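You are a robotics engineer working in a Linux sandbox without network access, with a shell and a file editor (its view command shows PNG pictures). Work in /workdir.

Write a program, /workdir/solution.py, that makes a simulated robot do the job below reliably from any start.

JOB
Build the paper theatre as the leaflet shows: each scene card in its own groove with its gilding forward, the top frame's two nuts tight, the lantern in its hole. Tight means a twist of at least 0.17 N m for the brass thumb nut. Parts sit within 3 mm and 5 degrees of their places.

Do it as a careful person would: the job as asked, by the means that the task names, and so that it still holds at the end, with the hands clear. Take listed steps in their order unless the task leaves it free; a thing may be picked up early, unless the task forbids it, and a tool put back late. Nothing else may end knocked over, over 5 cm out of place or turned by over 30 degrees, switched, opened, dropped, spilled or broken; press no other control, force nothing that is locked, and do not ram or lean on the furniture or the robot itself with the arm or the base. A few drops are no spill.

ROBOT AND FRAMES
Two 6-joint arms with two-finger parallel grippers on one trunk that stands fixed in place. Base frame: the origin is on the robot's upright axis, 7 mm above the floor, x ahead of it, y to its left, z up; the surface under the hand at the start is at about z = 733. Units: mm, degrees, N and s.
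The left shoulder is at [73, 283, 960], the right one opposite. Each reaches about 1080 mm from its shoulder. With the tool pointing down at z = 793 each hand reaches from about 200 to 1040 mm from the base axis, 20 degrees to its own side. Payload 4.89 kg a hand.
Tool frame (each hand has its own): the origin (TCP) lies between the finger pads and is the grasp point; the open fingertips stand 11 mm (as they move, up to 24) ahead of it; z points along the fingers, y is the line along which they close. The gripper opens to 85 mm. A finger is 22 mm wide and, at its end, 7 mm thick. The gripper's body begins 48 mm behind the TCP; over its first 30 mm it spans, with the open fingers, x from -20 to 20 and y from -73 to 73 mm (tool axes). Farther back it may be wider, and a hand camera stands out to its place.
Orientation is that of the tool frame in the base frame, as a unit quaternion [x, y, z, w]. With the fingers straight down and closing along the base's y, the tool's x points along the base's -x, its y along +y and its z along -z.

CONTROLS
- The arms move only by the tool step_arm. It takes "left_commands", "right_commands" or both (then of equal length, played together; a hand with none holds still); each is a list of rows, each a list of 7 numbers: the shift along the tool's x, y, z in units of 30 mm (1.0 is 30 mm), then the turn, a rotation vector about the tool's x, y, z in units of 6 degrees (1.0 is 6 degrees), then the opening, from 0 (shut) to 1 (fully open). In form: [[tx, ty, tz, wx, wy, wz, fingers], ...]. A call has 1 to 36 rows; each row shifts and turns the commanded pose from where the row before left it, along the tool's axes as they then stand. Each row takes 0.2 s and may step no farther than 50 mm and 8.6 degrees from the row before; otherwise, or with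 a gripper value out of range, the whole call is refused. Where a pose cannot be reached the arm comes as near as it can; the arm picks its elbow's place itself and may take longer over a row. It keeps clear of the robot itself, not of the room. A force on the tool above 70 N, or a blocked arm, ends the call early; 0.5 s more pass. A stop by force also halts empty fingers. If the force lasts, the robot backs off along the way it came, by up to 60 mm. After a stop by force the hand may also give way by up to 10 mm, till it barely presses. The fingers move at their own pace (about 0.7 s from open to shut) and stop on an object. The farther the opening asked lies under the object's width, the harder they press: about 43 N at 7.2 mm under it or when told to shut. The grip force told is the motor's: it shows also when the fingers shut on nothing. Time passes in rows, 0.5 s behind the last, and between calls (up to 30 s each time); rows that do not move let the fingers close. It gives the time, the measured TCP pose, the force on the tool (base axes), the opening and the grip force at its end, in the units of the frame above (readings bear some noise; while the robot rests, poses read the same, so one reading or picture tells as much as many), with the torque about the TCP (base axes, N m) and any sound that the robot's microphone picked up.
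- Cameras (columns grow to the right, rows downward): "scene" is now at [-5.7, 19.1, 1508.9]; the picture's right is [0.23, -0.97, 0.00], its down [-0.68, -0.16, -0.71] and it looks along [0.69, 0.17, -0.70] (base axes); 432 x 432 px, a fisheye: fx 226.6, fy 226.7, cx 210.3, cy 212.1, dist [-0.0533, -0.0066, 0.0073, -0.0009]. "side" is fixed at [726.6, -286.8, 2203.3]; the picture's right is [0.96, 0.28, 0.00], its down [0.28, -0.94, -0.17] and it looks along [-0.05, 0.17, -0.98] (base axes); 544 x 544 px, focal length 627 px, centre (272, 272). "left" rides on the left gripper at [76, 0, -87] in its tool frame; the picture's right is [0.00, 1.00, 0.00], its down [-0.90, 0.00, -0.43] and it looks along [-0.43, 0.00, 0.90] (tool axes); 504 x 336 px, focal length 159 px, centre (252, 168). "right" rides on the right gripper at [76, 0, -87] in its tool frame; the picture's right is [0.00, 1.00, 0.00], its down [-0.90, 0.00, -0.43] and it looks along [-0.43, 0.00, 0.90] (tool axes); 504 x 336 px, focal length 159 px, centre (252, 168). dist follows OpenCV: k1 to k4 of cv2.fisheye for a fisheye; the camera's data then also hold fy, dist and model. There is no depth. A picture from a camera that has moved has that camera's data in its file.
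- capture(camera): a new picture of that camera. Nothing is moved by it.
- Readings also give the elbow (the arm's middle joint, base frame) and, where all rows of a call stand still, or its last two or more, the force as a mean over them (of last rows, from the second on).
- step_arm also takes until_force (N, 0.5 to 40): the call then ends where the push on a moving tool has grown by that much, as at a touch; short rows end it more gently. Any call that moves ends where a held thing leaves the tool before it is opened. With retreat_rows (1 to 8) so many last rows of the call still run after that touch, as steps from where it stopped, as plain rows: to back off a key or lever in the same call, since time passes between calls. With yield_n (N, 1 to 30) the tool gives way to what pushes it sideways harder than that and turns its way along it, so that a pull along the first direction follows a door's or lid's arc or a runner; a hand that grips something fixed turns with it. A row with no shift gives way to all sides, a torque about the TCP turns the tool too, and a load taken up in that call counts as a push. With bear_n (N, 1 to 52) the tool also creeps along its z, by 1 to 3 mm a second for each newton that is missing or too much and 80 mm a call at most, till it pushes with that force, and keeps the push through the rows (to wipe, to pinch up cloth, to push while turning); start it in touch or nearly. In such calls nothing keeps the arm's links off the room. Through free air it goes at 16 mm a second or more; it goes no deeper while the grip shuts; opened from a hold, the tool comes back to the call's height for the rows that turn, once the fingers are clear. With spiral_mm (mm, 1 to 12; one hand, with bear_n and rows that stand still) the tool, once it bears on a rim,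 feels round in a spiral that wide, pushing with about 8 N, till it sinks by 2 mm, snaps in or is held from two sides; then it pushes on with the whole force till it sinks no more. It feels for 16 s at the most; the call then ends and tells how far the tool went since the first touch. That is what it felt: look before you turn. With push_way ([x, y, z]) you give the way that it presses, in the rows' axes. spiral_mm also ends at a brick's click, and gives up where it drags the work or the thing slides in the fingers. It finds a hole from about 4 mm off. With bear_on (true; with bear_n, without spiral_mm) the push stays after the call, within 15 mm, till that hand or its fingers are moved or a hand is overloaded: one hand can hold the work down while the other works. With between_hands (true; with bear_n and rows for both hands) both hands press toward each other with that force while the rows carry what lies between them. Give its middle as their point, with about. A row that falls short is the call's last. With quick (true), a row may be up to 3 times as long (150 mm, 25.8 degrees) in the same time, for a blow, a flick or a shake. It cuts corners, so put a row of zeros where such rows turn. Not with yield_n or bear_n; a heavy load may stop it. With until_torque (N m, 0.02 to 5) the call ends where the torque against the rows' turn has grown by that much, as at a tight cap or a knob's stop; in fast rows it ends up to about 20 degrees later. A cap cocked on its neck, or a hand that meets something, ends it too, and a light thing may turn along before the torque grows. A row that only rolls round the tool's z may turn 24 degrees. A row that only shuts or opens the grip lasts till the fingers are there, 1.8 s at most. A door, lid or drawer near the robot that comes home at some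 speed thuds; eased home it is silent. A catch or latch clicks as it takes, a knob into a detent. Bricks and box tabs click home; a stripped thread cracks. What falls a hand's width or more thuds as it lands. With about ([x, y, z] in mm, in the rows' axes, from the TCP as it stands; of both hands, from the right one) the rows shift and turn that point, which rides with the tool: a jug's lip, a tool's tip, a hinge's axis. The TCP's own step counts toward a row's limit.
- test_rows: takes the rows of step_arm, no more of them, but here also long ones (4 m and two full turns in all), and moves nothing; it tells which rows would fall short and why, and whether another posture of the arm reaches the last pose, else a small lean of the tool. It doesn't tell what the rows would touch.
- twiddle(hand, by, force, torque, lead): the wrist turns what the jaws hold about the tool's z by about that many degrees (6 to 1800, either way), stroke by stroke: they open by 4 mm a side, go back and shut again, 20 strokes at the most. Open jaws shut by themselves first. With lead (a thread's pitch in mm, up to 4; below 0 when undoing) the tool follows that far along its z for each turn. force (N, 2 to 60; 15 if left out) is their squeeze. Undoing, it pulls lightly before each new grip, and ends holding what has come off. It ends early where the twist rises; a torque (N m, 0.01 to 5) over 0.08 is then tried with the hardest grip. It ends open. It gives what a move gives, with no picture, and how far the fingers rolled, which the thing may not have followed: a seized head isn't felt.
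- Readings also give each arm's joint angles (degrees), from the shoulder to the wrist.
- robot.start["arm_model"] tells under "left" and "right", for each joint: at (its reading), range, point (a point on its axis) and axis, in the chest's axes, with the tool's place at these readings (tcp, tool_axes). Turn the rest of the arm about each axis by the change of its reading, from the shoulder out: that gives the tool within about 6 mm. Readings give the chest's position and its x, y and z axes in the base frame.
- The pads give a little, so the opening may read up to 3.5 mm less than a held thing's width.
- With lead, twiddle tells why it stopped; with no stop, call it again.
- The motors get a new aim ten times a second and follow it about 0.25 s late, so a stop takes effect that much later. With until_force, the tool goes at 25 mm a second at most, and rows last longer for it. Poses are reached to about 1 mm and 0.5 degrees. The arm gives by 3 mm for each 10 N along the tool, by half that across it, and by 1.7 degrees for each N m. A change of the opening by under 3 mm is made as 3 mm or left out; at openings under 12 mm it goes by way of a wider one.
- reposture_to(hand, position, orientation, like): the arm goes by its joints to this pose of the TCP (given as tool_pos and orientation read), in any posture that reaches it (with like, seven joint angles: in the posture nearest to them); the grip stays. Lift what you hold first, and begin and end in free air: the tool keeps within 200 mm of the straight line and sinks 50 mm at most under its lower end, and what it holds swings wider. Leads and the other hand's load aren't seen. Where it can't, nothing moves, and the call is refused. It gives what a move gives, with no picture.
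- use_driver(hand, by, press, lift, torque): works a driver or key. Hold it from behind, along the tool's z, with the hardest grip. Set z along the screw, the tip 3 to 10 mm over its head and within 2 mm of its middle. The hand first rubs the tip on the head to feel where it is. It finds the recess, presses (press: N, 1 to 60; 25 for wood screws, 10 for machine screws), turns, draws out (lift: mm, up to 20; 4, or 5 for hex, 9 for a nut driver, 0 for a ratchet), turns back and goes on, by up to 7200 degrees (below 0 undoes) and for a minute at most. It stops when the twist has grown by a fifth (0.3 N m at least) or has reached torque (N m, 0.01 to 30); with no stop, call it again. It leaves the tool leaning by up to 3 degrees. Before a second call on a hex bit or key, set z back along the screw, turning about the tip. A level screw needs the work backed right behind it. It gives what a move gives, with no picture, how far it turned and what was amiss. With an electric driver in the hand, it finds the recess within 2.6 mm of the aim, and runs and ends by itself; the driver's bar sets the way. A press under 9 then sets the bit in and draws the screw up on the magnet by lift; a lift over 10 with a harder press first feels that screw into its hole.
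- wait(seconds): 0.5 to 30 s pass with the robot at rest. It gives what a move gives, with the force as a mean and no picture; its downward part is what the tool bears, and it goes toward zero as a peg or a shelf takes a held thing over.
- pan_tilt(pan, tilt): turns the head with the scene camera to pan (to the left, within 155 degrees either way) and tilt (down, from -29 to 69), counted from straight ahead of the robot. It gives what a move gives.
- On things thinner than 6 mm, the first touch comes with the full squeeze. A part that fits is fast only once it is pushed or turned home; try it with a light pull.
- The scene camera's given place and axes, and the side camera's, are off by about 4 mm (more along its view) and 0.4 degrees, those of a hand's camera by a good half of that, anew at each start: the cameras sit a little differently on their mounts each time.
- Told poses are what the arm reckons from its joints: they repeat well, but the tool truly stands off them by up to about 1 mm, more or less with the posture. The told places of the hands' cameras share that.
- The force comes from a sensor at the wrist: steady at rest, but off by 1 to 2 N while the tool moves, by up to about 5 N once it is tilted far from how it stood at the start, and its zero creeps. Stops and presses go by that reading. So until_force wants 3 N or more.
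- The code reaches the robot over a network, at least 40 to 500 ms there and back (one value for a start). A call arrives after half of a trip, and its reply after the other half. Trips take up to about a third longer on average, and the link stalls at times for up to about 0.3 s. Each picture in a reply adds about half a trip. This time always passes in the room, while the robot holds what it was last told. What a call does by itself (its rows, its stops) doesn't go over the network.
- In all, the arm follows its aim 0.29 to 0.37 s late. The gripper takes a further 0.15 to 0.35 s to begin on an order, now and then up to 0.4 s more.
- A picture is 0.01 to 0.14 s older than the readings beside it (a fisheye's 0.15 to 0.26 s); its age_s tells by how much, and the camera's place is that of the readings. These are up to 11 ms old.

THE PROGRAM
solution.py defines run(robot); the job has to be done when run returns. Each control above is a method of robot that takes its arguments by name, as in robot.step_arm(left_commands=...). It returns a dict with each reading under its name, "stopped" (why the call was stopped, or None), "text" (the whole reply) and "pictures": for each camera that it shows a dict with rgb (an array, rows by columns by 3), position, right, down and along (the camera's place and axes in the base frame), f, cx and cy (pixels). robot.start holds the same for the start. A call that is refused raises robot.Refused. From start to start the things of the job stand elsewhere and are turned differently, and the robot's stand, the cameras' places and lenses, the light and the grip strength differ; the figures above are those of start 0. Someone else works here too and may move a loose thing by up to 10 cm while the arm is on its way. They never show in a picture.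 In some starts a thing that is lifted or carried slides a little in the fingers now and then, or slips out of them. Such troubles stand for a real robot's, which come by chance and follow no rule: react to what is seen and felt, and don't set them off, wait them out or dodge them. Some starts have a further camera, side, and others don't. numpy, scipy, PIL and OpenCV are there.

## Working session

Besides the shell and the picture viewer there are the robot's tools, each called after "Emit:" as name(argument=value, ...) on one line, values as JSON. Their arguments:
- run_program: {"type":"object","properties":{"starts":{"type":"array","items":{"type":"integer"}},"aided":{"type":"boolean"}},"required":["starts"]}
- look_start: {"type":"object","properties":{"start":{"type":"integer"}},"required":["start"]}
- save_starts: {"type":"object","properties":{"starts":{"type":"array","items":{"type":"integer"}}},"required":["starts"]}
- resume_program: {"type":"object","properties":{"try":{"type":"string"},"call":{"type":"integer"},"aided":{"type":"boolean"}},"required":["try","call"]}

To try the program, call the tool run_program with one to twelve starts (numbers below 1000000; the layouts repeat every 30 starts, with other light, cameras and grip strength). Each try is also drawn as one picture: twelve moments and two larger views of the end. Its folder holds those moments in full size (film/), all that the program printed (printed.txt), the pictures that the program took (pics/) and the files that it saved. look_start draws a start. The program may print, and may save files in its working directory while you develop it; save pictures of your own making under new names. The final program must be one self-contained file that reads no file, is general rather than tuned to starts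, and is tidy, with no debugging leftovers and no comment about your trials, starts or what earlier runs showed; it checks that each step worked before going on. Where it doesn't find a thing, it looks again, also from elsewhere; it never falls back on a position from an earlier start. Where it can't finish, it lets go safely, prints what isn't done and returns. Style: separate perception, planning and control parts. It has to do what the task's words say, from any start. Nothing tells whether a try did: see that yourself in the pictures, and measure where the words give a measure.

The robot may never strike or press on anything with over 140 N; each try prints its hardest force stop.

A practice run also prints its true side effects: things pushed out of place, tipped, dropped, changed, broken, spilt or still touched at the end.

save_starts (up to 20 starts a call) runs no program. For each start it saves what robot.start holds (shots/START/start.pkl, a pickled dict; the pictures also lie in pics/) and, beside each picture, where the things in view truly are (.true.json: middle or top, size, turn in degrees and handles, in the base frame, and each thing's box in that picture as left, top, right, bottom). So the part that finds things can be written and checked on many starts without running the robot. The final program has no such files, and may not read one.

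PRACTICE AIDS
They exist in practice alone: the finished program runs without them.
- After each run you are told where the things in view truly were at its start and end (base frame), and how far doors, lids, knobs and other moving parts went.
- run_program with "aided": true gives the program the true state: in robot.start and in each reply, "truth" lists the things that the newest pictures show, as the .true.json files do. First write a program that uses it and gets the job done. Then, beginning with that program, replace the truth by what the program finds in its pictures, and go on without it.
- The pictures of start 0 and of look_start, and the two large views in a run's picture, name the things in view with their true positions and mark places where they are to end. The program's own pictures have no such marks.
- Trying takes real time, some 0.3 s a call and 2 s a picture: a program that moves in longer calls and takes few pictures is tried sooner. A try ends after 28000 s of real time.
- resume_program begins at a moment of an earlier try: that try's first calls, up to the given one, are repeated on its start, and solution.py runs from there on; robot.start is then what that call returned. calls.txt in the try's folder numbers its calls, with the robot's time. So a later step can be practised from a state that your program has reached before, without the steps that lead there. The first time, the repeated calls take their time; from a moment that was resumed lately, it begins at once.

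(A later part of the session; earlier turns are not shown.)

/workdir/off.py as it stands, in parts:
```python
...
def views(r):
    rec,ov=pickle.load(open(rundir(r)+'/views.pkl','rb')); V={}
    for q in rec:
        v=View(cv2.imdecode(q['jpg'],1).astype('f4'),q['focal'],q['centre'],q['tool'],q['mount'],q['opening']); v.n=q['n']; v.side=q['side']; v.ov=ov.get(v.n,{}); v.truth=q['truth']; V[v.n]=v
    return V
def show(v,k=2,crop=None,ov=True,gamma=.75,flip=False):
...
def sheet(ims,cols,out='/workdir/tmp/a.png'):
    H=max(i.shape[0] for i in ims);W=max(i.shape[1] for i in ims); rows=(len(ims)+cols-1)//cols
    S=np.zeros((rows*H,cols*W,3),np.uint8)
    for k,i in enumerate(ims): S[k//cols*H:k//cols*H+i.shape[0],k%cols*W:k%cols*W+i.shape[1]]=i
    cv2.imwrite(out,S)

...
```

```bash
cd /workdir && cat src/30_vision.py
```

```text
# ======================================================================================
# Perception: pictures, edge fitting and searching
# ======================================================================================


@dataclass
class View:
    """A hand camera's picture, with the tool's pose and opening at that moment."""
    image: np.ndarray
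    focal: float
    centre: np.ndarray
    tool: np.ndarray
    mount: np.ndarray
    opening: float

    @property
    def camera(self):
        return self.tool @ self.mount

    def pixels(self, in_camera):
        return self.centre + self.focal * in_camera[..., :2] / np.maximum(in_camera[..., 2:], 1e-3)

    def sample(self, pixels):
        pixels = np.clip(pixels, -1e4, 1e4).astype(np.float32)
        return cv2.remap(self.image, pixels[..., 0], pixels[..., 1], cv2.INTER_CUBIC,
                         borderMode=cv2.BORDER_REPLICATE)

    def shows(self, points, blockers=(), fingers=True):
        """Which points of the base frame are in the picture and not hidden."""
        in_camera = apply(inv(self.camera), points)
        pixels = self.pixels(in_camera)
        seen = (in_camera[..., 2] > 5) & (pixels > 3).all(-1)
        seen &= (pixels < np.array(self.image.shape[1::-1]) - 4).all(-1)
        if fingers:
            blockers = [*blockers, *(box.grown(1.5).moved(self.tool)
                                     for box in finger_boxes(self.opening))]
        for box in blockers:
            seen[seen] = ~box.hides(self.camera[:3, 3], points[seen])
        return seen

    def tones(self, blockers=()):
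        """The picture in log colours; NaN where the gripper or a blocker shows."""
        tones = np.log(cv2.GaussianBlur(self.image, (0, 0), 0.7) + 12)
        for box in [*blockers, *moved(finger_boxes(self.opening), self.tool)]:
            points = apply(inv(self.camera), box.surface(20))
            pixels = np.clip(self.pixels(points[points[:, 2] > 5]), -5000, 5000)
            if len(pixels) > 2:
                cv2.fillConvexPoly(tones, cv2.convexHull(pixels.astype(np.int32)), (np.nan,) * 3)
        return tones

    def tones_at(self, tones, in_camera):
        pixels = np.clip(self.pixels(in_camera), -1e4, 1e4).astype(np.float32)
        return cv2.remap(tones, pixels, None, cv2.INTER_LINEAR, borderValue=(np.nan,) * 3)


def strongest_edges(view, pixels, normals, bright, reach):
    """Offset along each normal and strength of the best edge within reach pixels."""
    at = np.arange(-reach - 1.5, reach + 1.6, 0.25)
    along = normals[:, None, ::-1] * [1, -1]
    middle = pixels[:, None] + at[:, None] * normals[:, None]
    profile = sum(view.sample(middle + k * along) for k in (-1, 0, 1)) / 3
    slope, at = profile[:, 4:] - profile[:, :-4], at[2:-2]
    strength = norm(slope, axis=2) * (slope.sum(2) * bright[:, None] >= 0)
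    peak = np.zeros(strength.shape, bool)
    peak[:, 3:-3] = (strength[:, 3:-3] >= strength[:, 2:-4]) & (strength[:, 3:-3] > strength[:, 4:-2])
    merit = peak * np.sqrt(strength) * np.exp(-0.5 * (at / reach) ** 2)
    rows, best = np.arange(len(pixels)), np.clip(merit.argmax(1), 3, len(at) - 4)
    a, b, c = (strength[rows, best + k] for k in (-2, 0, 2))
    offset = at[best] + 0.5 * np.clip(0.5 * (a - c) / np.minimum(a - 2 * b + c, -1e-6), -1, 1)
    return offset, b * peak[rows, best]


@dataclass
class Fit:
    values: np.ndarray  # the unknowns
    spread: np.ndarray  # their standard deviations
    support: float  # the share of visible edge samples that found their edge
    count: int  # the number of those samples
    pose: np.ndarray = None

    @property
    def merit(self):
        """Samples that found their edge less those that did not."""
        return self.count * (2 - 1 / max(self.support, 1e-3))


def fit_edges(views, shape, place, sigma, reaches, blockers=(), start=None):
    """Find the unknowns for which the shape's edges lie on those of the pictures.
    place(values, view) is the shape's pose; sigma says how far from 0 the unknowns may be."""
    sigma = np.asarray(sigma, float)
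    values = np.zeros(len(sigma)) if start is None else np.array(start, float)
    for reach in reaches:
        matches = [match_edges(view, shape, place(values, view), reach, blockers) for view in views]
        visible = sum(match[-1] for match in matches)

        def misses(trial):
            return np.concatenate([
                (view.pixels(apply(inv(view.camera) @ place(trial, view), points)) * normals).sum(1)
                - found for view, (points, normals, found, _) in zip(views, matches)])

        for _ in range(4):
            miss = misses(values)
            slopes = np.stack([(misses(values + 0.01 * step) - miss) / 0.01
                               for step in np.eye(len(sigma))], 1)
            scale = max(0.3, reach / 4)
            weights = 1 / (1 + (miss / scale) ** 2) / (2 * scale) ** 2
            stiffness = slopes.T @ (slopes * weights[:, None]) + np.diag(sigma ** -2)
            values = values - np.linalg.solve(stiffness, slopes.T @ (weights * miss) + values / sigma ** 2)
    count = int((np.abs(misses(values)) < getattr(shape, "leeway", 0.6)).sum())
    return Fit(values, np.sqrt(np.diag(inv(stiffness))), count / max(visible, 1), count)


def match_edges(view, shape, pose, reach, blockers):
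    """The shape's visible edge samples that have an edge near them in the picture: points,
    picture normals, the found edges' places along those, and the number of visible samples."""
    eye = apply(inv(pose), view.camera[:3, 3])
    edges = shape.edges(eye)
    own = [box.grown(-0.3).moved(pose) for box in getattr(shape, "solid", shape.boxes)]
    edges = edges[view.shows(apply(pose, edges[:, :3]), [*own, *blockers], shape is not OpenHand)]
    to_camera = inv(view.camera) @ pose
    pixels = view.pixels(apply(to_camera, edges[:, :3]))
    ahead = view.pixels(apply(to_camera, edges[:, :3] + edges[:, 3:6])) - pixels
    usable = norm(ahead, axis=1) > 0.05
    edges, pixels, normals = edges[usable], pixels[usable], unit(ahead[usable])[:, ::-1] * [1, -1]
    if not len(edges):
        return edges[:, :3], normals, np.zeros(0), 0
    offset, strength = strongest_edges(view, pixels, normals, edges[:, 6], reach)
    found = strength > 5
    return edges[found, :3], normals[found], ((pixels * normals).sum(1) + offset)[found], len(edges)


def align(views, shape, guess, sigma, reaches=(4, 2.5, 1.5, 1.5), blockers=(), pivot=(0, 0, 0)):
    """Refine a shape's pose. sigma bounds its shifts and turns in its own axes, about the pivot."""
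    def place(values, _=None):
        return guess @ shift(*pivot) @ nudge(values) @ inv(shift(*pivot))

    fit = fit_edges(views, shape, place, sigma, reaches, blockers)
    fit.pose = place(fit.values)
    return fit


def calibrate_mount(views):
    """The camera's true place on the gripper, from the open gripper's own outline."""
    def place(values, view):
        return view.camera @ inv(CAMERA_MOUNT @ nudge(values))

    best = None
    for start in np.vstack([np.zeros(3), 4 * np.eye(3), -4 * np.eye(3)]):
        fit = fit_edges(views, OpenHand, place, (4, 4, 4, 0.4, 0.4, 0.4), (10, 6, 3, 1.5, 1.5),
                        start=np.r_[start, 0, 0, 0])
        if best is None or fit.support > best.support:
            best = fit
        if best.support > 0.8:
            break
    if best.support < 0.5:
        raise Trouble("the hand camera does not show the gripper clearly")
    return CAMERA_MOUNT @ nudge(best.values)


def calibrate_roll(views, plinth):
    """How far the gripper is rolled against its readings, and the plinth's pose, from views
    of the plinth taken some way apart."""
    def place(values, view):
        unroll = view.tool @ turn(z=-values[6]) @ inv(view.tool)
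        return unroll @ plinth @ nudge(values[:6])

    fit = fit_edges(views, Plinth, place, (5, 5, 8, 0.1, 0.1, 2, 0.5), (5, 3, 2, 1.5, 1.5))
    if fit.support < 0.5:
        raise Trouble("the plinth is not where it seemed to be")
    return fit.values[6], plinth @ nudge(fit.values[:6])


def contrasts(pairs, weight=1.0):
    """Probes: two points whose colours are compared, and a weight."""
    pairs = np.reshape(pairs, (-1, 6))
    return np.c_[pairs, np.full(len(pairs), weight)]


def across(edges, inside, outside, weight=1.0):
    """Probes across edge samples, from their left (as seen from above) to their right."""
    left = np.cross([0, 0, 1], edges[:, 3:6])
    return contrasts(np.c_[edges[:, :3] + inside * left, edges[:, :3] - outside * left], weight)


def outline(corners, spacing):
    return np.vstack([line((*a, 0), (*b, 0), spacing, 10)
                      for a, b in zip(corners, corners[1:] + corners[:1])])


def towards(colour, full):
    """Rates a difference of log colours by how far it goes in one direction."""
    return lambda difference: np.clip(difference @ np.float32(colour) / full, -1, 1)


def unlike(full):
    return lambda difference: np.minimum(norm(difference, axis=-1) / full, 1)


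@dataclass
class Pattern:
    """How a shape is told when it stands on the table."""
    height: float  # of its origin above the table
    probes: np.ndarray
    rate: object
    yaws: object
    step: float  # of the search
    score: float  # the least score of the probes
    play: tuple  # how far the shape may be from where the probes fit best
    merit: float  # the least merit of its edge fit


PATTERNS = {
    Plinth: Pattern(
        PLINTH_HEIGHT, across(outline(rectangle(86, 100), 25), 7, 7),
        towards((-1, -1, -1), 0.9), range(-30, 31, 4), 6, 0.4, (6, 6, 20, 0.1, 0.1, 3), 60),
    Leaflet: Pattern(
        0, np.vstack([across(line((0, 210, 0), (0, -210, 0), 28, 10), 7, 9),
                      across(Leaflet.edges(None)[::8], 7, 9)]),
        towards((1, 1, 1), 0.9), range(-30, 31, 3), 7, 0.25, (6, 8, 1, 0.1, 2, 2), 20),
    Wall: Pattern(
        RACK_FLOOR + WALL_HEIGHT,
        np.vstack([across(line((7, -62, 0), (7, 62, 0), 16, 6), 3, 3),
                   contrasts([(3, s * 58, 0, 3, s * 66, 0) for s in (1, -1)], 3),
                   contrasts([(-4, y, 0, -4, y + 8, 0) for y in range(-48, 49, 16)], 2),
                   contrasts([(3, y, 0, 3, y + 8, 0) for y in range(-48, 49, 16)], -1.5)]),
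        unlike(0.4), (0, 180), 2, 0.6, (3, 3, 2, 0.3, 1.5, 1.5), 120),
    Card: Pattern(
        RACK_FLOOR + CARD_HEIGHT,
        np.vstack([contrasts([(0, y, 0, x, y, 0) for y in range(-60, 61, 20) for x in (4.5, -4.5)]),
                   contrasts([(0, s * 63, 0, 0, s * 71, 0) for s in (1, -1)], 4),
                   contrasts([(0, y - 21, 0, 0, y, 0) for y in range(-42, 64, 21)], -2)]),
        unlike(0.45), (0,), 1.5, 0.25, (2, 0.6, 0.7, 0.2, 2.5, 0.5), 30),
    Frame: Pattern(
        FRAME_THICKNESS, np.vstack([across(outline(rectangle(66, 99), 28), 7, 7),
                                    across(outline(rectangle(49, 56)[::-1], 28), 7, 7)]),
        towards((1, 1, 1), 0.9), range(-90, 90, 6), 6, 0.3, (6, 6, 2, 0.2, 0.2, 5), 60),
    Nut: Pattern(
        NUT_HEIGHT, np.vstack([across(circle(0, 0, 0, 12.5, 10), 4.5, 8),
                               across(circle(0, 0, 0, 8, 5), 0, -8)]),
        towards((0.3, 1, -1), 0.35), (0,), 2.5, 0.5, (3, 3, 1, 0.1, 0.1, 0.1), 25),
    Lantern: Pattern(
        RACK_FLOOR + LANTERN_HEIGHT,
        np.vstack([across(circle(0, 0, z, LANTERN_RADIUS, 8), 4, 4) for z in (-7, -60)]),
        towards((-1, 0, 1), 0.2), (0,), 2, 0.7, (2, 2, 1, 1, 1, 0.1), 30),
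}


def search(view, pattern, table, blockers, count, rows=()):
    """The poses near the camera at which a pattern's probes fit best. If points are given as
    rows, only the lines through them along the table's x are searched."""
    plane = table @ shift(z=pattern.height)
    eye = apply(inv(plane), view.camera[:3, 3])
    span = np.arange(-1.4 * eye[2], 1.4 * eye[2], pattern.step)
    lines = apply(inv(plane), rows)[:, 1] if len(rows) else eye[1] + span
    cells = np.stack(np.meshgrid(eye[0] + span, lines, [0.0]), -1).reshape(-1, 3)
    cells = cells[view.shows(apply(plane, cells), fingers=False)]
    to_camera, tones = inv(view.camera) @ plane, view.tones(blockers)
    offsets = (cells @ to_camera[:3, :3].T).astype(np.float32)
    weights = pattern.probes[:, 6] / pattern.probes[:, 6].clip(0).sum()
    scores = np.zeros((len(pattern.yaws), len(cells)))
    for score, yaw in zip(scores, pattern.yaws):
        points = apply(to_camera @ turn(z=yaw), pattern.probes[:, :6].reshape(-1, 3))
        for first in range(0, len(cells), 8000):
            seen = view.tones_at(tones, offsets[first:first + 8000, None] + points.astype(np.float32))
            ratings = np.nan_to_num(pattern.rate(seen[:, ::2] - seen[:, 1::2]))
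            score[first:first + 8000] = ratings @ weights
    best, found = scores.max(0), []
    while len(found) < count and best.max(initial=0) > pattern.score:
        i = best.argmax()
        found.append(plane @ shift(*cells[i]) @ turn(z=pattern.yaws[scores[:, i].argmax()]))
        best[(np.abs(cells - cells[i])[:, :2] < (6 * pattern.step, 15 * pattern.step)).all(1)] = -1
    return found


def rack_cover(shape, table):
    """Walls and cards stand in racks, which hide their feet."""
    cover = Box.spanning((-2000, 2000), (-2000, 2000), (0, RACK_HEIGHT)).moved(table)
    return [cover] if shape in (Wall, Card) else []


def spot(views, shape, table, blockers=(), count=3, rows=()):
    """Fits of the things of this shape that stand on the table, the most convincing first.
    Each guess from one view has to hold up in all of them."""
    pattern, fits = PATTERNS[shape], []
    hiding = [*blockers, *rack_cover(shape, table)]
    for view in views:
        for guess in search(view, pattern, table, blockers, count, rows):
            first = align([view], shape, guess, pattern.play, (5, 3, 2), hiding)
            if first.support > 0.45:
                fits.append(align(views, shape, first.pose, pattern.play, (3, 2, 1.5), hiding))
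    distinct = []
    for fit in sorted(fits, key=lambda fit: -fit.merit):
        if fit.merit > pattern.merit and all(
                min(box.distance(fit.pose[:3, 3]) for box in moved(shape.boxes, other.pose)) > 15
                and gap_between(fit.pose, other.pose)[0] > 15 for other in distinct):
            distinct.append(fit)
    return distinct


def colour_at(views, points):
    """The median log colour of some points of the base frame."""
    tones = np.vstack([view.tones_at(view.tones(), apply(inv(view.camera), points)[None])[0]
                       for view in views])
    tones = tones[np.isfinite(tones[:, 0])]
    return np.median(tones, 0) if len(tones) else np.zeros(3)


def name_of_card(views, pose, grey):
    """The scene whose colour the card at this pose has, or None."""
    colour = colour_at(views, apply(pose, line((0, -60, 0), (0, 60, 0), 6)[:, :3])) - grey
    misses = np.array(list(CARDS.values())) - colour
    lightness = misses.mean(1, keepdims=True)
    distances = norm(np.c_[misses - lightness, 0.5 * lightness], axis=1)
    return list(CARDS)[distances.argmin()] if distances.min() < 0.3 else None


# ======================================================================================
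# Perception: what is where
# ======================================================================================

SHAPES = {**dict.fromkeys(CARDS, Card), "wall": Wall, "leaflet": Leaflet, "frame": Frame,
          "lantern": Lantern, "nut": Nut}


@dataclass(eq=False)
class Thing:
    kind: str
    pose: np.ndarray
    merit: float = 0.0

    @property
    def shape(self):
        return SHAPES[self.kind]

    @property
    def boxes(self):
        return moved(self.shape.boxes, self.pose)


@dataclass
class Scene:
    plinth: np.ndarray
    grey: np.ndarray = None  # the plinth's log colour
    loose: list = field(default_factory=list)  # things where they were last seen
    built: list = field(default_factory=list)  # parts in the theatre, in the plinth's frame
    rows: list = field(default_factory=list)  # a point of each rack's middle line
    racks: list = field(default_factory=list)  # boxes

    @property
    def table(self):
        return raised(self.plinth, -PLINTH_HEIGHT)

    @property
    def theatre(self):
        return Group([(Plinth, np.eye(4)), *((part.shape, part.pose) for part in self.built)])

    def known(self, kind):
        return [thing for thing in self.loose if thing.kind == kind]

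    def boxes(self, but=()):
        """The boxes of the theatre and of the loose things."""
        return moved(self.theatre.boxes, self.plinth) + [
            box for thing in self.loose if thing not in but for box in thing.boxes]

    def note(self, views, shape):
        """Add the things of this shape that the views show."""
        blockers = self.boxes(but=[thing for thing in self.loose if thing.shape is shape])
        kinds = [kind for kind in SHAPES if SHAPES[kind] is shape]
        count, rows = (7, self.rows) if shape is Card else (3, ())
        for fit in spot(views, shape, self.table, blockers, count, rows):
            kind = name_of_card(views, fit.pose, self.grey) if shape is Card else kinds[0]
            if kind is None:
                continue
            rivals = sorted([*self.known(kind), Thing(kind, fit.pose, fit.merit)],
                            key=lambda thing: -thing.merit)
            room = (2 if shape in (Wall, Nut) else 1) - sum(part.kind == kind for part in self.built)
            kept = []
            for thing in rivals:
                if all(gap_between(thing.pose, other.pose)[0] > 15 for other in kept):
                    kept.append(thing)
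            self.loose = [thing for thing in self.loose if thing.kind != kind] + kept[:room]
        self.rows += [wall.pose[:3, 3] for wall in self.known("wall")
                      if all(norm(wall.pose[:3, 3] - row) > 20 for row in self.rows)]

    def note_racks(self):
        for thing in self.loose:
            if thing.shape in (Card, Wall):
                foot = raised(level(thing.pose), -PATTERNS[thing.shape].height)
                self.racks.append(Box.spanning((-24, 24), (-70, 70), (0, RACK_HEIGHT)).moved(foot))

    def confirm(self, view, thing):
        """Refine a loose thing's pose from close by; False if it is not there."""
        blockers = self.boxes(but=[thing]) + rack_cover(thing.shape, self.table)
        play = np.minimum(PATTERNS[thing.shape].play, (3, 3, 0.7, 1, 1, 2))
        fit = align([view], thing.shape, thing.pose, play, blockers=blockers)
        if fit.support < 0.65 or fit.count < 15:
            return False
        thing.pose = fit.pose
        return True

    def update_plinth(self, view, blockers=()):
        fit = align([view], self.theatre, self.plinth, (2, 2, 2, 0.05, 0.05, 0.5), (3, 2, 1.5, 1.5),
                    [*blockers, *(box for thing in self.loose for box in thing.boxes)])
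        if fit.support > 0.55 and fit.count > 40:
            self.plinth = level(fit.pose)
        elif fit.support < 0.4 and fit.count > 100 * fit.support:
            raise Trouble("the theatre is not where it stood")

    def inspect(self, view, kind, seat):
        """A part's pose on the plinth, if the view shows it at or near its seat; else None."""
        shape = SHAPES[kind]
        self.update_plinth(view, moved(shape.boxes, self.plinth @ seat))
        floor = Box.spanning((-86, 86), (-100, 100), (0, 2))  # edges down there are the plinth's
        blockers = moved([*self.theatre.solid, floor], self.plinth)
        lifts = (0,) if shape in (Nut, Lantern) else (0, 6, 12)  # a small part's height is not seen
        fit = max((align([view], shape, raised(self.plinth @ seat, lift), (1, 1, 1.5, 0.5, 0.5, 0.7),
                         (3, 2, 1.5, 1.5), blockers) for lift in lifts), key=lambda fit: fit.merit)
        return inv(self.plinth) @ fit.pose if fit.support > 0.55 and fit.count > 10 else None


# How far a part may shift along and turn about the tool's axes when it slides in the fingers.
SLIDES = {Wall: (1, 0, 4, 0, 4, 0), Card: (0.8, 0, 3, 0, 4, 0), Frame: (2, 0, 4, 4, 4, 0),
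          Nut: (0.3, 0, 4, 0, 0, 0), Lantern: (0.3, 0, 4, 4, 4, 0)}


def measure_in_hand(view, shape, held):
    """A part's pose in the tool frame, starting from how it was picked up; None if not seen."""
    pivot = shift(z=held[2, 3] + 5)

    def place(values, _=None):
        return view.tool @ pivot @ nudge(values) @ inv(pivot) @ held

    fits = []
    for sunk in (0, 5):
        rough = fit_edges([view], shape, place, np.maximum(SLIDES[shape], 0.001), (9, 6, 4, 2.5),
                          start=(0, 0, sunk, 0, 0, 0))
        fits.append(fit_edges([view], shape, place, np.maximum(SLIDES[shape], 0.3), (2, 1.5, 1.5),
                              start=rough.values))
    best = max(fits, key=lambda fit: fit.merit)
    return inv(view.tool) @ place(best.values) if best.support > 0.6 else None
```

```bash
cd /workdir && cat dev.py sm.py sub.py mkres.py off.py; ls; ls runs 2>/dev/null | tail -30
```

```text
# ---------------- development hooks (not part of the final program) ----------------
import pickle, time
np.set_printoptions(precision=2, suppress=True, linewidth=200)
_LOG = []; _REC = []; _N = [0]
def log(*a):
    _LOG.append(' '.join(str(np.round(x, 2)) if isinstance(x, (float, np.floating)) else str(x) for x in a))
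_look = Arm.look
def _look2(self):
    v = _look(self); v.n = _N[0]
    _REC.append(dict(n=v.n, side=self.side, image=v.image.astype('u1'), focal=v.focal, centre=v.centre, tool=v.tool, mount=v.mount, opening=v.opening, truth=self.readings.get('truth')))
    return v
Arm.look = _look2
_call = Arm.call
def _call2(self, control, **k):
    r = _call(self, control, **k); _N[0] += 1
    if control != 'capture':
        o = {a: b for a, b in k.items() if 'commands' not in a and a not in ('push_way', 'hand')}
        n = len(k.get(self.side + '_commands', []))
        log(f'#{_N[0]} t={r.get("time_s")} {self.side} {control} n={n} {o or ""} p={self.pose[:3,3]} w={self.opening} F={self.force} M={self.moment}', str(r.get('stopped') or '').replace('the force on the tool changed by as much as was asked','TOUCH').split('; the commanded')[0][:200],
            ' | '.join(l for l in r['text'].split('\n') if not l.startswith(('time_s', 'left_', 'right_', 'chest', 'head pan', 'left joints', 'right joints', 'stopped'))))
    return r
Arm.call = _call2
_fit = fit_edges
_OV = {}; _Q = [0]
_spot = spot
def spot(views, shape, *a, **k):
    _Q[0] = 1
    try: F = _spot(views, shape, *a, **k)
    finally: _Q[0] = 0
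    log('   spot', shape.__name__, [v.n for v in views], *[f'{f.pose[:2,3]} {f.merit:.0f};' for f in F]); return F
def fit_edges(views, shape, place, sigma, reaches, blockers=(), start=None):
    f = _fit(views, shape, place, sigma, reaches, blockers, start)
    name = getattr(shape, '__name__', type(shape).__name__)
    if not _Q[0]: log(f'   fit {name} views={[getattr(v,"n",0) for v in views]} x={f.values} sd={f.spread} sup={f.support:.2f} n={f.count}')
    for v in ([] if _Q[0] else views):
        pose = place(f.values, v)
        pts, nn, found, _ = match_edges(v, shape, pose, 1.5, blockers)
        px = v.pixels(apply(inv(v.camera) @ pose, pts))
        _OV.setdefault(getattr(v, 'n', 0), {})[name + str(np.round(pose[:2, 3] / 12))] = (px, (px * nn).sum(1) - found)
    return f
_STATES = {}
def snapshot(job, tag):
    _STATES[_N[0]] = pickle.dumps((tag, job.scene.plinth, job.scene.grey, [(t.kind, t.pose, t.merit) for t in job.scene.loose], [(t.kind, t.pose) for t in job.scene.built],
        ([(b.pose, b.half) for b in job.scene.racks], job.scene.rows), [(a.mount, a.roll, a.asked_opening) for a in job.arms], {k: job.arms[0].robot.start.get(k) for k in ('arm_model', 'chest axes', 'chest position')}))
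    log('STATE', _N[0], tag)
def restore(robot, blob, n):
    tag, plinth, grey, loose, built, racks, arms, start = pickle.loads(blob)
    robot.start.update(start); job = Job(robot); _N[0] = n
    job.scene = Scene(plinth, grey, [Thing(*t) for t in loose], [Thing(*t) for t in built], racks[1], [Box(*b) for b in racks[0]])
    for a, (m, r, o) in zip(job.arms, arms): a.mount, a.roll, a.asked_opening = m, r, o
    return job
def _wrap(name):
    f = getattr(Job, name)
    def g(self, *a, **k):
        snapshot(self, (name, *a)); return f(self, *a, **k)
    setattr(Job, name, g)
for _n in ('fit_wall', 'fit_card', 'fit_frame', 'fit_nut', 'tighten_nuts', 'fit_lantern'): _wrap(_n)
_plan = plan_transfer
def plan_transfer(arms, scene, thing, seats, *a, **k):
    p = _plan(arms, scene, thing, seats, *a, **k)
    log('PLAN', thing.kind, six_of(inv(scene.plinth) @ thing.pose), *((p.arm.side, 'grasp', six_of(p.grasp)[:3], 'pick', heading(thing.pose @ p.grasp), 'put', heading(p.seat @ p.grasp), 'lean', tilt_of(p.grasp), p.merit) if p else ('NONE',)))
    return p
_insp = Scene.inspect
def _insp2(self, view, kind, seat, *a, **k):
    p = _insp(self, view, kind, seat, *a, **k); log('SEATED', kind, None if p is None else six_of(inv(seat) @ p)); return p
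Scene.inspect = _insp2
_mih = measure_in_hand
def measure_in_hand(view, shape, held, *a, **k):
    p = _mih(view, shape, held, *a, **k); true = ''
    T = _REC[-1]['truth']; T = T['things'] if isinstance(T, dict) else T
    if T:
        mid = shape.boxes[0].pose[2, 3]; c = apply(view.tool @ held, (0, 0, mid)); t = min(T, key=lambda t: norm(t['centre'] - c))
        true = f"TRUE {t['name'].split()[-1]} off {(t['centre'] - c) @ view.tool[:3, :3]} tilt {t.get('tilt')} est {'' if p is None else apply(p, (0, 0, mid)) - apply(held, (0, 0, mid))}"
    log('INHAND', shape.__name__, view.n, None if p is None else six_of(p @ inv(held))[3:], true); return p
_conf = Scene.confirm
def _conf2(self, view, thing):
    r = _conf(self, view, thing)
    if not r: log('GONE', thing.kind, view.n)
    return r
Scene.confirm = _conf2
_ft = Job.feel_top
def _ft2(self, arm, seat):
    r = _ft(self, arm, seat); log('FELT', r); return r
Job.feel_top = _ft2
def _tinit(self, *a):
    import traceback; Exception.__init__(self, *a); log('TROUBLE' if type(self) is Trouble else 'SLIPPED', a, [f'{f.name}:{f.lineno}' for f in traceback.extract_stack()[-5:-1]])
Trouble.__init__ = _tinit
_sd = Job.set_down
def _sd2(self, *a):
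    log('SETDOWN'); return _sd(self, *a)
Job.set_down = _sd2
_tk = Job.take
def _tk2(*a):
    log('TAKE'); return _tk(*a)
Job.take = staticmethod(_tk2)
_lu = Job.line_up
def _lu2(self, *a):
    g = _lu(self, *a); log('LINEUP', g[:3, 3]); return g
Job.line_up = _lu2
_run = run
def run(robot):
    t0 = time.process_time()
    try:
        _run(robot)
    except Exception as e:
        import traceback; log('TROUBLE', repr(e), [f'{f.name}:{f.lineno}' for f in traceback.extract_tb(e.__traceback__)]); print('FAILED', repr(e))
    finally:
        log('cpu', time.process_time() - t0)
        open('log.txt', 'w').write('\n'.join(_LOG) + '\n')
        for r in _REC: r['jpg'] = cv2.imencode('.png', r.pop('image'))[1]
        pickle.dump((_REC, _OV), open('views.pkl', 'wb')); pickle.dump(_STATES, open('states.pkl', 'wb'))
# sm.py RUNGLOB : one-line-per-part summary
import sys,glob,re
for d in sorted(glob.glob(f'/workdir/runs/{sys.argv[1]}*')):
    L=open(d+'/log.txt').read().split('\n'); out=[]; cur=None
    for l in L:
        if l.startswith('STATE'): cur=dict(tag=re.sub(r"[(),']|fit_|card ",'',l.split(' ',2)[2])+'@'+l.split()[1],plans=0,inh=0,odd=[]); out.append(cur)
        elif cur is None: continue
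        elif l.startswith('PLAN'):
            cur['plans']+=1
            if 'NONE' in l: cur['odd'].append('noplan')
        elif l.startswith('LINEUP'): cur['inh']+=1
        elif l.startswith('TAKE'): cur['takes']=cur.get('takes',0)+1; cur['odd']+=['retake']*(cur['takes']>cur['plans'])
        elif l.startswith('SETDOWN'): cur['odd'].append('SETDOWN')
        elif l.startswith('INHAND'):
            if ' None' in l.split('TRUE')[0]: cur['odd'].append('inhand?'+l.split()[2])
        elif l.startswith('GONE'): cur['odd'].append('gone'+l.split()[2])
        elif l.startswith('SEATED') and 'None' in l: cur['odd'].append('unseated')
        elif l.startswith('#') and re.search('thud|sound|left the tool|leaves|slip|crack|blocked',l): cur['odd'].append('EVENT'+l.split()[0])
    print(d.split('/')[-1],' '.join(f"[{c['tag']} p{c['plans']} h{c['inh']} {' '.join(c['odd'])}]" for c in out if c['plans']>1 or c['odd'] or c['inh']>1),'|',out[-1]['tag'] if out else '',[l for l in L if re.match('TROUBLE',l)], L[-2])
def sub(p,*pairs):
    p='/workdir/'+p; s=open(p).read()
    for a,b in pairs:
        assert s.count(a)==1,(p,a,s.count(a))
        s=s.replace(a,b)
    open(p,'w').write(s)
def between(p,a,b,new):
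    p='/workdir/'+p; s=open(p).read(); i=s.index(a); j=s.index(b,i) if b else len(s)
    open(p,'w').write(s[:i]+new+s[j:])
# mkres.py RUN CALL body.py : builds solution.py that resumes with `job` restored and runs body (a def resumed(job))
import sys,pickle,glob,base64,subprocess
d=sorted(glob.glob(f'/workdir/runs/{sys.argv[1]}*'))[0]; n=int(sys.argv[2])
blob=pickle.load(open(d+'/states.pkl','rb'))[n]
open('/workdir/tmp/res.py','w').write(f"\n\nimport base64\n_BLOB=base64.b64decode({base64.b64encode(blob)!r})\n"+open(sys.argv[3]).read()+f"\ndef run(robot):\n    resumed(restore(robot,_BLOB,{n}))\n")
subprocess.run(['./build.sh','tmp/res.py'],check=True); print(d,pickle.loads(blob)[0])
# offline helpers: exec the sources
import glob,pickle,json,os
exec(''.join(open(f).read() for f in sorted(glob.glob('/workdir/src/*.py'))))
np.set_printoptions(precision=2,suppress=True,linewidth=200)
def from_pic(p,pos,w):
    axes=np.array([p[n] for n in("right","down","along")]).T
    R=Rotation.from_matrix(axes@CAMERA_MOUNT[:3,:3].T).as_matrix()
    return View(p['rgb'].astype('f4'),p['f'],np.array([p['cx'],p['cy']])-.5,pose_of(R,pos),CAMERA_MOUNT,w)
def start_view(s,h):
    d=pickle.load(open(f'/workdir/shots/{s}/start.pkl','rb')); return from_pic(d['pictures'][h],d[h+'_tool_pos'],85.2)
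def things(s):
    th={}
    for c in('scene','side','right','left'):
        for t in json.load(open(f'/workdir/shots/{s%30}/pics/000_{c}.true.json'))['things']: th[(t['name'],tuple(t['centre']))]=t
    return list(th.values())
def true_plinth(s):
    t=[t for t in things(s) if t['name']=='theatre plinth'][0]; return shift(*t['centre'][:2],t['foot_top_z'][0]+PLINTH_HEIGHT)@turn(z=t['yaw']+90)
def rundir(r): return sorted(glob.glob(f'/workdir/runs/{r}*' if '_' not in str(r) else f'/workdir/runs/{r}'))[0]
def views(r):
    rec,ov=pickle.load(open(rundir(r)+'/views.pkl','rb')); V={}
    for q in rec:
        v=View(cv2.imdecode(q['jpg'],1).astype('f4'),q['focal'],q['centre'],q['tool'],q['mount'],q['opening']); v.n=q['n']; v.side=q['side']; v.ov=ov.get(v.n,{}); v.truth=q['truth']; V[v.n]=v
    return V
def show(v,k=2,crop=None,ov=True,gamma=.75,flip=False):
    im=cv2.resize((255*(np.clip(v.image[...,::-1],0,255)/255)**gamma).astype('u1'),None,fx=k,fy=k,interpolation=cv2.INTER_CUBIC)
    if ov:
        for px,m in getattr(v,'ov',{}).values():
            for u,e in zip(px,m): cv2.circle(im,tuple(int(x) for x in np.round(((u+.5)*k-.5)*8)),8,(0,255,0) if abs(e)<.6 else (0,0,255),-1,cv2.LINE_AA,3)
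    if crop: im=im[int(crop[1]*k):int(crop[3]*k),int(crop[0]*k):int(crop[2]*k)].copy()
    if flip: im=im[::-1,::-1].copy()
    cv2.putText(im,str(getattr(v,'n','')),(3,14),0,.5,(0,255,255),1)
    return im
def overlay(v,shape,pose,blockers=(),name='o'):
    pts,nn,found,_=match_edges(v,shape,pose,1.5,blockers); px=v.pixels(apply(inv(v.camera)@pose,pts))
    if not hasattr(v,'ov'): v.ov={}
    v.ov[name]=(px,(px*nn).sum(1)-found)
def sheet(ims,cols,out='/workdir/tmp/a.png'):
    H=max(i.shape[0] for i in ims);W=max(i.shape[1] for i in ims); rows=(len(ims)+cols-1)//cols
    S=np.zeros((rows*H,cols*W,3),np.uint8)
    for k,i in enumerate(ims): S[k//cols*H:k//cols*H+i.shape[0],k%cols*W:k%cols*W+i.shape[1]]=i
    cv2.imwrite(out,S)

def crop_at(v,p,half=30,k=6,ov=False):
    u=v.pixels(apply(inv(v.camera),p)); x,y=int(np.clip(u[0]-half,0,504-2*half)),int(np.clip(u[1]-half,0,336-2*half))
    return show(v,k,(x,y,x+2*half,y+2*half),ov=ov)
def startno(d): return int(d.split('start')[-1])
def surveyed(d):
    """views with calibrated mounts and rolls, and the plinth"""
    V=views(os.path.basename(d)); s=startno(d); P=true_plinth(s); out={}
    for h in('right','left'):
        vs=[v for v in V.values() if v.side==h]; m=calibrate_mount(vs[1:4])
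        for v in vs: v.mount=m
        P=spot(vs[1:2],Plinth,shift(z=735))[0].pose
        r,P=calibrate_roll(vs[1:],P)
        for v in vs: v.tool=v.tool@turn(z=r)
        out[h]=(vs,level(P))
    return out
ba1.py
ba2.py
build.sh
dev.py
dump.py
exp
kin0.py
leafrect.py
lib0.py
meas.py
mkres.py
off.py
pics
reach.py
runs
sheet.py
shots
sm.py
solution.py
src
start0
sub.py
t1.py
t2.py
t3.py
t4.py
t5.py
t6.py
t7.py
tmp
tr.py
up.py
vis0.py
017_start2
017_start3
017_start4
017_start5
018_start10
018_start5
018_start6
018_start7
018_start8
018_start9
019_start9
020_start10
020_start11
020_start7
020_start9
021_start10
021_start11
021_start12
021_start13
021_start14
021_start15
021_start16
021_start17
022_start14
023_start1
023_start13
023_start14
024_start10
025_start14
026_start10
```

```bash
cd /workdir && cat > tmp/q.py <<'E'
from off import *
V=views('021_start17'); ks=[k for k in V if 72<=k<=100]; print(ks)
W=views('020_start10'); ws=[k for k in W if 50<=k<=100]; print(ws)
sheet([show(V[k],1.2,ov=False) for k in ks[:6]]+[show(W[k],1.2,ov=False) for k in ws if k>=88][:3],3)
E
PYTHONPATH=. python3 tmp/q.py; grep -n "SLIPPED" runs/02[01]*/log.txt | cut -c1-200; grep -v "^   fit" runs/021_start17/log.txt | sed -n '/fit_card.*sky/,$p' | head -48 | cut -c1-230
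```

```text
runs/020_start10/log.txt:47:SLIPPED ('a part slipped out of the left hand',) ['line_up:1252', 'travel:1135', 'move:1057', 'play:1046']
runs/021_start11/log.txt:270:SLIPPED ('a part slipped out of the right hand',) ['_tk2:1584', 'take:1235', 'move:1075', 'play:1064']
runs/021_start11/log.txt:285:SLIPPED ('a part slipped out of the right hand',) ['_tk2:1584', 'take:1235', 'move:1075', 'play:1064']
runs/021_start12/log.txt:275:SLIPPED ('a part slipped out of the right hand',) ['_tk2:1584', 'take:1235', 'move:1075', 'play:1064']
runs/021_start15/log.txt:283:SLIPPED ('a part slipped out of the left hand',) ['_tk2:1584', 'take:1235', 'move:1075', 'play:1064']
runs/021_start17/log.txt:117:SLIPPED ('a part slipped out of the left hand',) ['_tk2:1584', 'take:1235', 'move:1075', 'play:1064']
STATE 72 ('fit_card', 'sky')
PLAN sky [ -52.16 -235.11   74.15   -0.07   -1.3    -0.13] left grasp [-0.   15.   12.51] pick -83.61 put -89.72 lean 0.0 2.35
#73 t=152.2 left step_arm n=5  p=[ 429.2  518.3 1052.5] w=21.3 F=[-0.1  0.4 -0.1] M=[-0.06 -0.03 -0.02]  
#74 t=157.0 right step_arm n=20  p=[ 428.6 -519.3 1050.8] w=24.5 F=[-0.2  0.1  0.3] M=[-0.02  0.01  0.01]  
#75 t=162.6 left step_arm n=24  p=[ 687.8 -157.3  883.2] w=21.3 F=[0.1 0.1 0.6] M=[0.   0.01 0.02]  
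TAKE
#77 t=164.1 left step_arm n=2  p=[ 688.4 -156.6  858.9] w=21.7 F=[0.1 0.  0.9] M=[-0.01  0.02  0.01]  
#78 t=166.6 left step_arm n=9 {'until_force': 5} p=[ 689.2 -156.9  837.7] w=21.3 F=[0.1 0.1 0.8] M=[0.01 0.   0.  ]  
#79 t=169.0 left step_arm n=5  p=[ 689.5 -156.8  837.8] w=2.8 F=[0.5 0.1 1.1] M=[ 0.04 -0.04  0.03]  
#80 t=171.4 left step_arm n=17  p=[ 689.1 -156.9  889. ] w=0.0 F=[0.  0.2 0.3] M=[-0.03  0.01  0.  ] stopped in row 10 (left hand): the held thing left the tool 
SLIPPED ('a part slipped out of the left hand',) ['_tk2:1584', 'take:1235', 'move:1075', 'play:1064']
#81 t=174.2 right step_arm n=5  p=[ 429.  -519.3 1050.8] w=85.0 F=[-0.6  0.2  0. ] M=[-0.03 -0.06  0.  ]  
#82 t=179.8 left step_arm n=24  p=[ 430.5  520.1 1051. ] w=0.0 F=[ 0.2 -0.4  0.4] M=[0.06 0.02 0.01]  
#83 t=183.3 right step_arm n=14  p=[ 670.4 -173.7  942. ] w=85.0 F=[-0.6 -0.4  0.2] M=[ 0.03 -0.07 -0.01]  
#85 t=185.2 right step_arm n=4  p=[ 706.3 -139.4  911.5] w=85.0 F=[-0.5  0.1  0. ] M=[-0.02 -0.07 -0.01]  
   spot Card [84, 86] [ 615.2  -180.19] 196; [ 650.24 -176.79] 146; [ 687.77 -171.6 ] 142; [ 706.34 -169.49] 50; [ 667.24 -175.  ] 44; [ 524.95 -190.43] 38;
PLAN sky [ -54.84 -234.63   73.05    0.04   -3.6     0.02] left grasp [-0.   15.   12.51] pick -83.47 put -89.72 lean 0.0 1.93
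#87 t=188.3 left step_arm n=5  p=[ 430.8  520.3 1050.5] w=22.0 F=[0.  0.2 0.3] M=[-0.02  0.02 -0.01]  
#88 t=192.3 right step_arm n=16  p=[ 430.7 -522.1 1050.1] w=85.0 F=[-0.1  0.3  0.3] M=[-0.05  0.02 -0.01]  
#89 t=197.9 left step_arm n=24  p=[ 684.9 -157.1  883.3] w=22.0 F=[0.4 0.2 0.3] M=[-0.02  0.04  0.  ]  
TAKE
#91 t=199.3 left step_arm n=2  p=[ 685.1 -157.3  857.2] w=22.0 F=[0.4 0.2 0.4] M=[-0.04  0.06 -0.01]  
#92 t=200.9 left step_arm n=4  p=[ 686.  -155.8  858. ] w=22.0 F=[0.3 0.  0.5] M=[0.03 0.06 0.02]  
#93 t=202.5 left step_arm n=4  p=[ 686.  -156.8  857.8] w=22.0 F=[0.  0.3 0.2] M=[-0.05  0.    0.02]  
#94 t=205.0 left step_arm n=9 {'until_force': 5} p=[ 686.3 -157.1  837. ] w=22.0 F=[0.1 0.3 0.8] M=[-0.04  0.03 -0.01]  
#95 t=207.4 left step_arm n=5  p=[ 686.7 -157.   836.9] w=3.1 F=[2.6 0.4 0.8] M=[-0.01 -0.21  0.  ]  
#96 t=211.4 left step_arm n=16  p=[ 687.4 -156.9  926.6] w=2.8 F=[ 0.1  0.1 -0.6] M=[-0.01  0.02  0.01]  
#97 t=214.7 left step_arm n=13  p=[779.9  64.5 988.2] w=2.8 F=[-0.1 -0.3  0.1] M=[ 0.05 -0.02  0.  ]  
INHAND Card 98 [-0.16  3.76  0.01] TRUE card off [12.83  0.02 -0.69] tilt 0 est [ 2.72  0.12 -0.2 ]
#99 t=217.3 left step_arm n=7  p=[777.1  91.4 950.4] w=2.8 F=[ 0.2 -0.1  0.5] M=[0.01 0.03 0.02]  
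LINEUP [776.97  91.52 848.99]
#101 t=219.1 left step_arm n=4  p=[777.   91.5 945.7] w=2.8 F=[ 0.2 -0.3  0.4] M=[0.05 0.05 0.01]  
#102 t=221.2 left step_arm n=15 {'until_force': 4} p=[776.9  91.6 942.1] w=2.8 F=[-0.3  0.   1.7] M=[ 0.05 -0.05  0.03] stopped in row 7 (left hand): TOUCH 
#103 t=223.0 left step_arm n=5 {'bear_n': 5} p=[777.1  91.1 941.7] w=2.8 F=[-0.3  0.1  4.6] M=[0.24 0.04 0.03]  
#104 t=225.2 left step_arm n=7  p=[779.6  67.4 985.5] w=2.8 F=[0.  0.  0.4] M=[-0.02  0.03  0.01]  
INHAND Card 105 [-0.14  3.79  0.04] TRUE card off [13.37  0.24 -0.12] tilt 4 est [ 2.75  0.11 -0.06]
#106 t=227.7 left step_arm n=7  p=[777.1  91.2 949.2] w=2.8 F=[-0.4  0.   0.6] M=[ 0.   -0.04  0.02]  
LINEUP [777.01  91.58 848.8 ]
#108 t=229.6 left step_arm n=4  p=[777.1  91.2 946. ] w=2.8 F=[-0.1 -0.1  0.3] M=[ 0.04 -0.01  0.01]  
#109 t=231.2 left step_arm n=4  p=[776.6  91.3 945.7] w=2.8 F=[0.2 0.1 0.9] M=[ 0.    0.04 -0.01]  
#110 t=232.7 left step_arm n=4  p=[776.9  91.3 945.9] w=2.8 F=[-0.1 -0.1  0.3] M=[0.04 0.01 0.01]  
#111 t=234.3 left step_arm n=4  p=[776.8  92.1 945.5] w=2.8 F=[0.3 0.  0.6] M=[ 0.01  0.03 -0.01]  
#112 t=235.9 left step_arm n=4  p=[777.   91.4 946.1] w=2.8 F=[0.  0.4 0.5] M=[-0.03  0.   -0.01]  
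#113 t=237.5 left step_arm n=4  p=[776.9  92.3 945.6] w=2.8 F=[ 0.  -0.2  0.5] M=[ 0.05 -0.02 -0.01]  
#114 t=239.8 left step_arm n=15 {'until_force': 4} p=[776.9  92.2 941.1] w=2.8 F=[-0.1 -0.2  0.5] M=[ 0.05 -0.01  0.01] stopped in row 8 (left hand): TOUCH 
#115 t=241.5 left step_arm n=5 {'bear_n': 5} p=[777.1  92.1 940.9] w=2.8 F=[-0.3 -0.2  4.6] M=[0.31 0.04 0.01]  
#116 t=243.7 left step_arm n=7  p=[780.2  67.  985.1] w=2.8 F=[-0.2  0.3  0.5] M=[-0.03 -0.02 -0.01]  
INHAND Card 117 [-0.22  2.63  0.09] TRUE card off [13.52 -0.61 -0.56] tilt 3 est [ 1.92  0.16 -0.56]Traceback (most recent call last):
  File "/workdir/tmp/q.py", line 1, in <module>
    from off import *
  File "/workdir/off.py", line 3, in <module>
    exec(''.join(open(f).read() for f in sorted(glob.glob('/workdir/src/*.py'))))
    ~~~~^^^^^^^^^^^^^^^^^^^^^^^^^^^^^^^^^^^^^^^^^^^^^^^^^^^^^^^^^^^^^^^^^^^^^^^^^
  File "<string>", line 10, in <module>
ModuleNotFoundError: No module named 'cv2'
```

View /workdir/tmp/a.png

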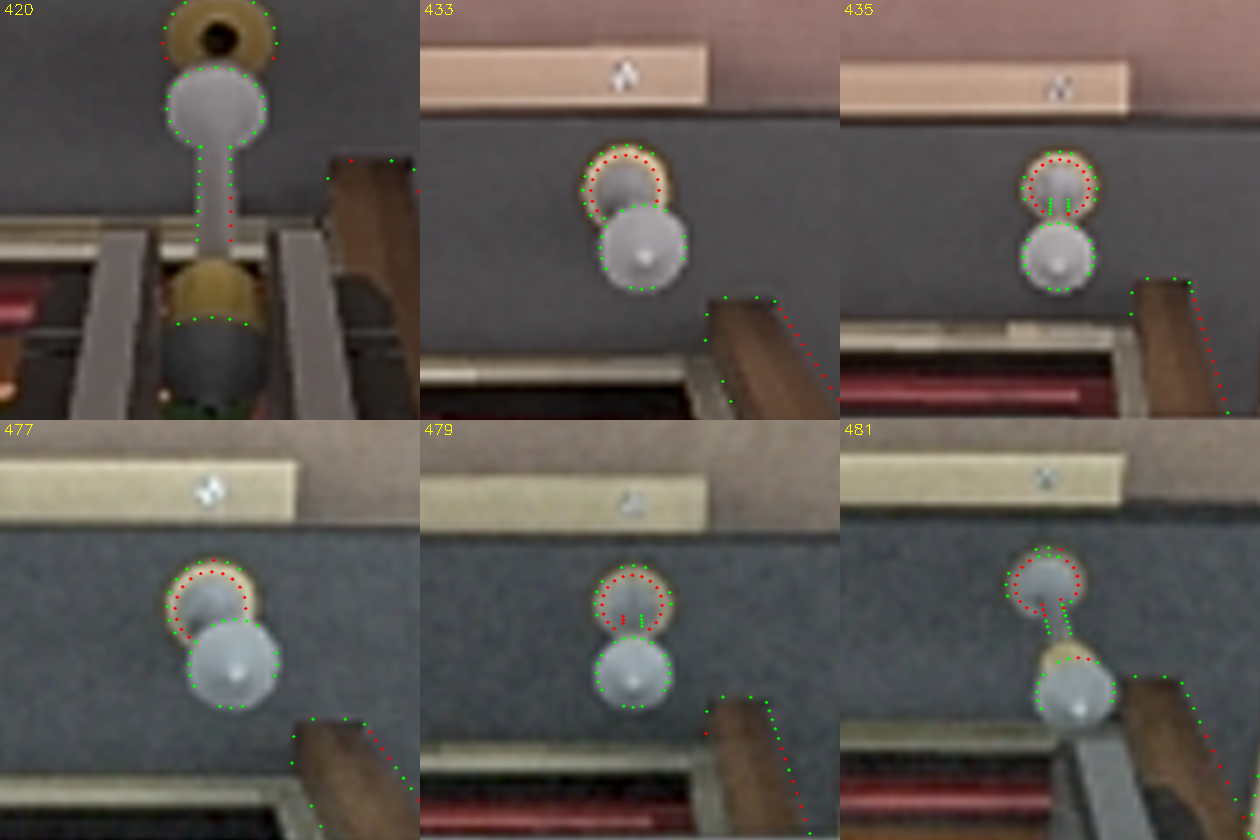

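```bash
cd /workdir && cat > py <<'E'
#!/bin/bash
PYTHONPATH=/workdir:$PYTHONPATH exec python3 "$@"
E
chmod +x py; ./py tmp/q.py; nproc
```

```text
[72, 76, 84, 86, 90, 98, 100]
[59, 62, 64, 68, 70, 73, 75, 79, 81, 84, 86, 90, 92, 95, 97]
2
```

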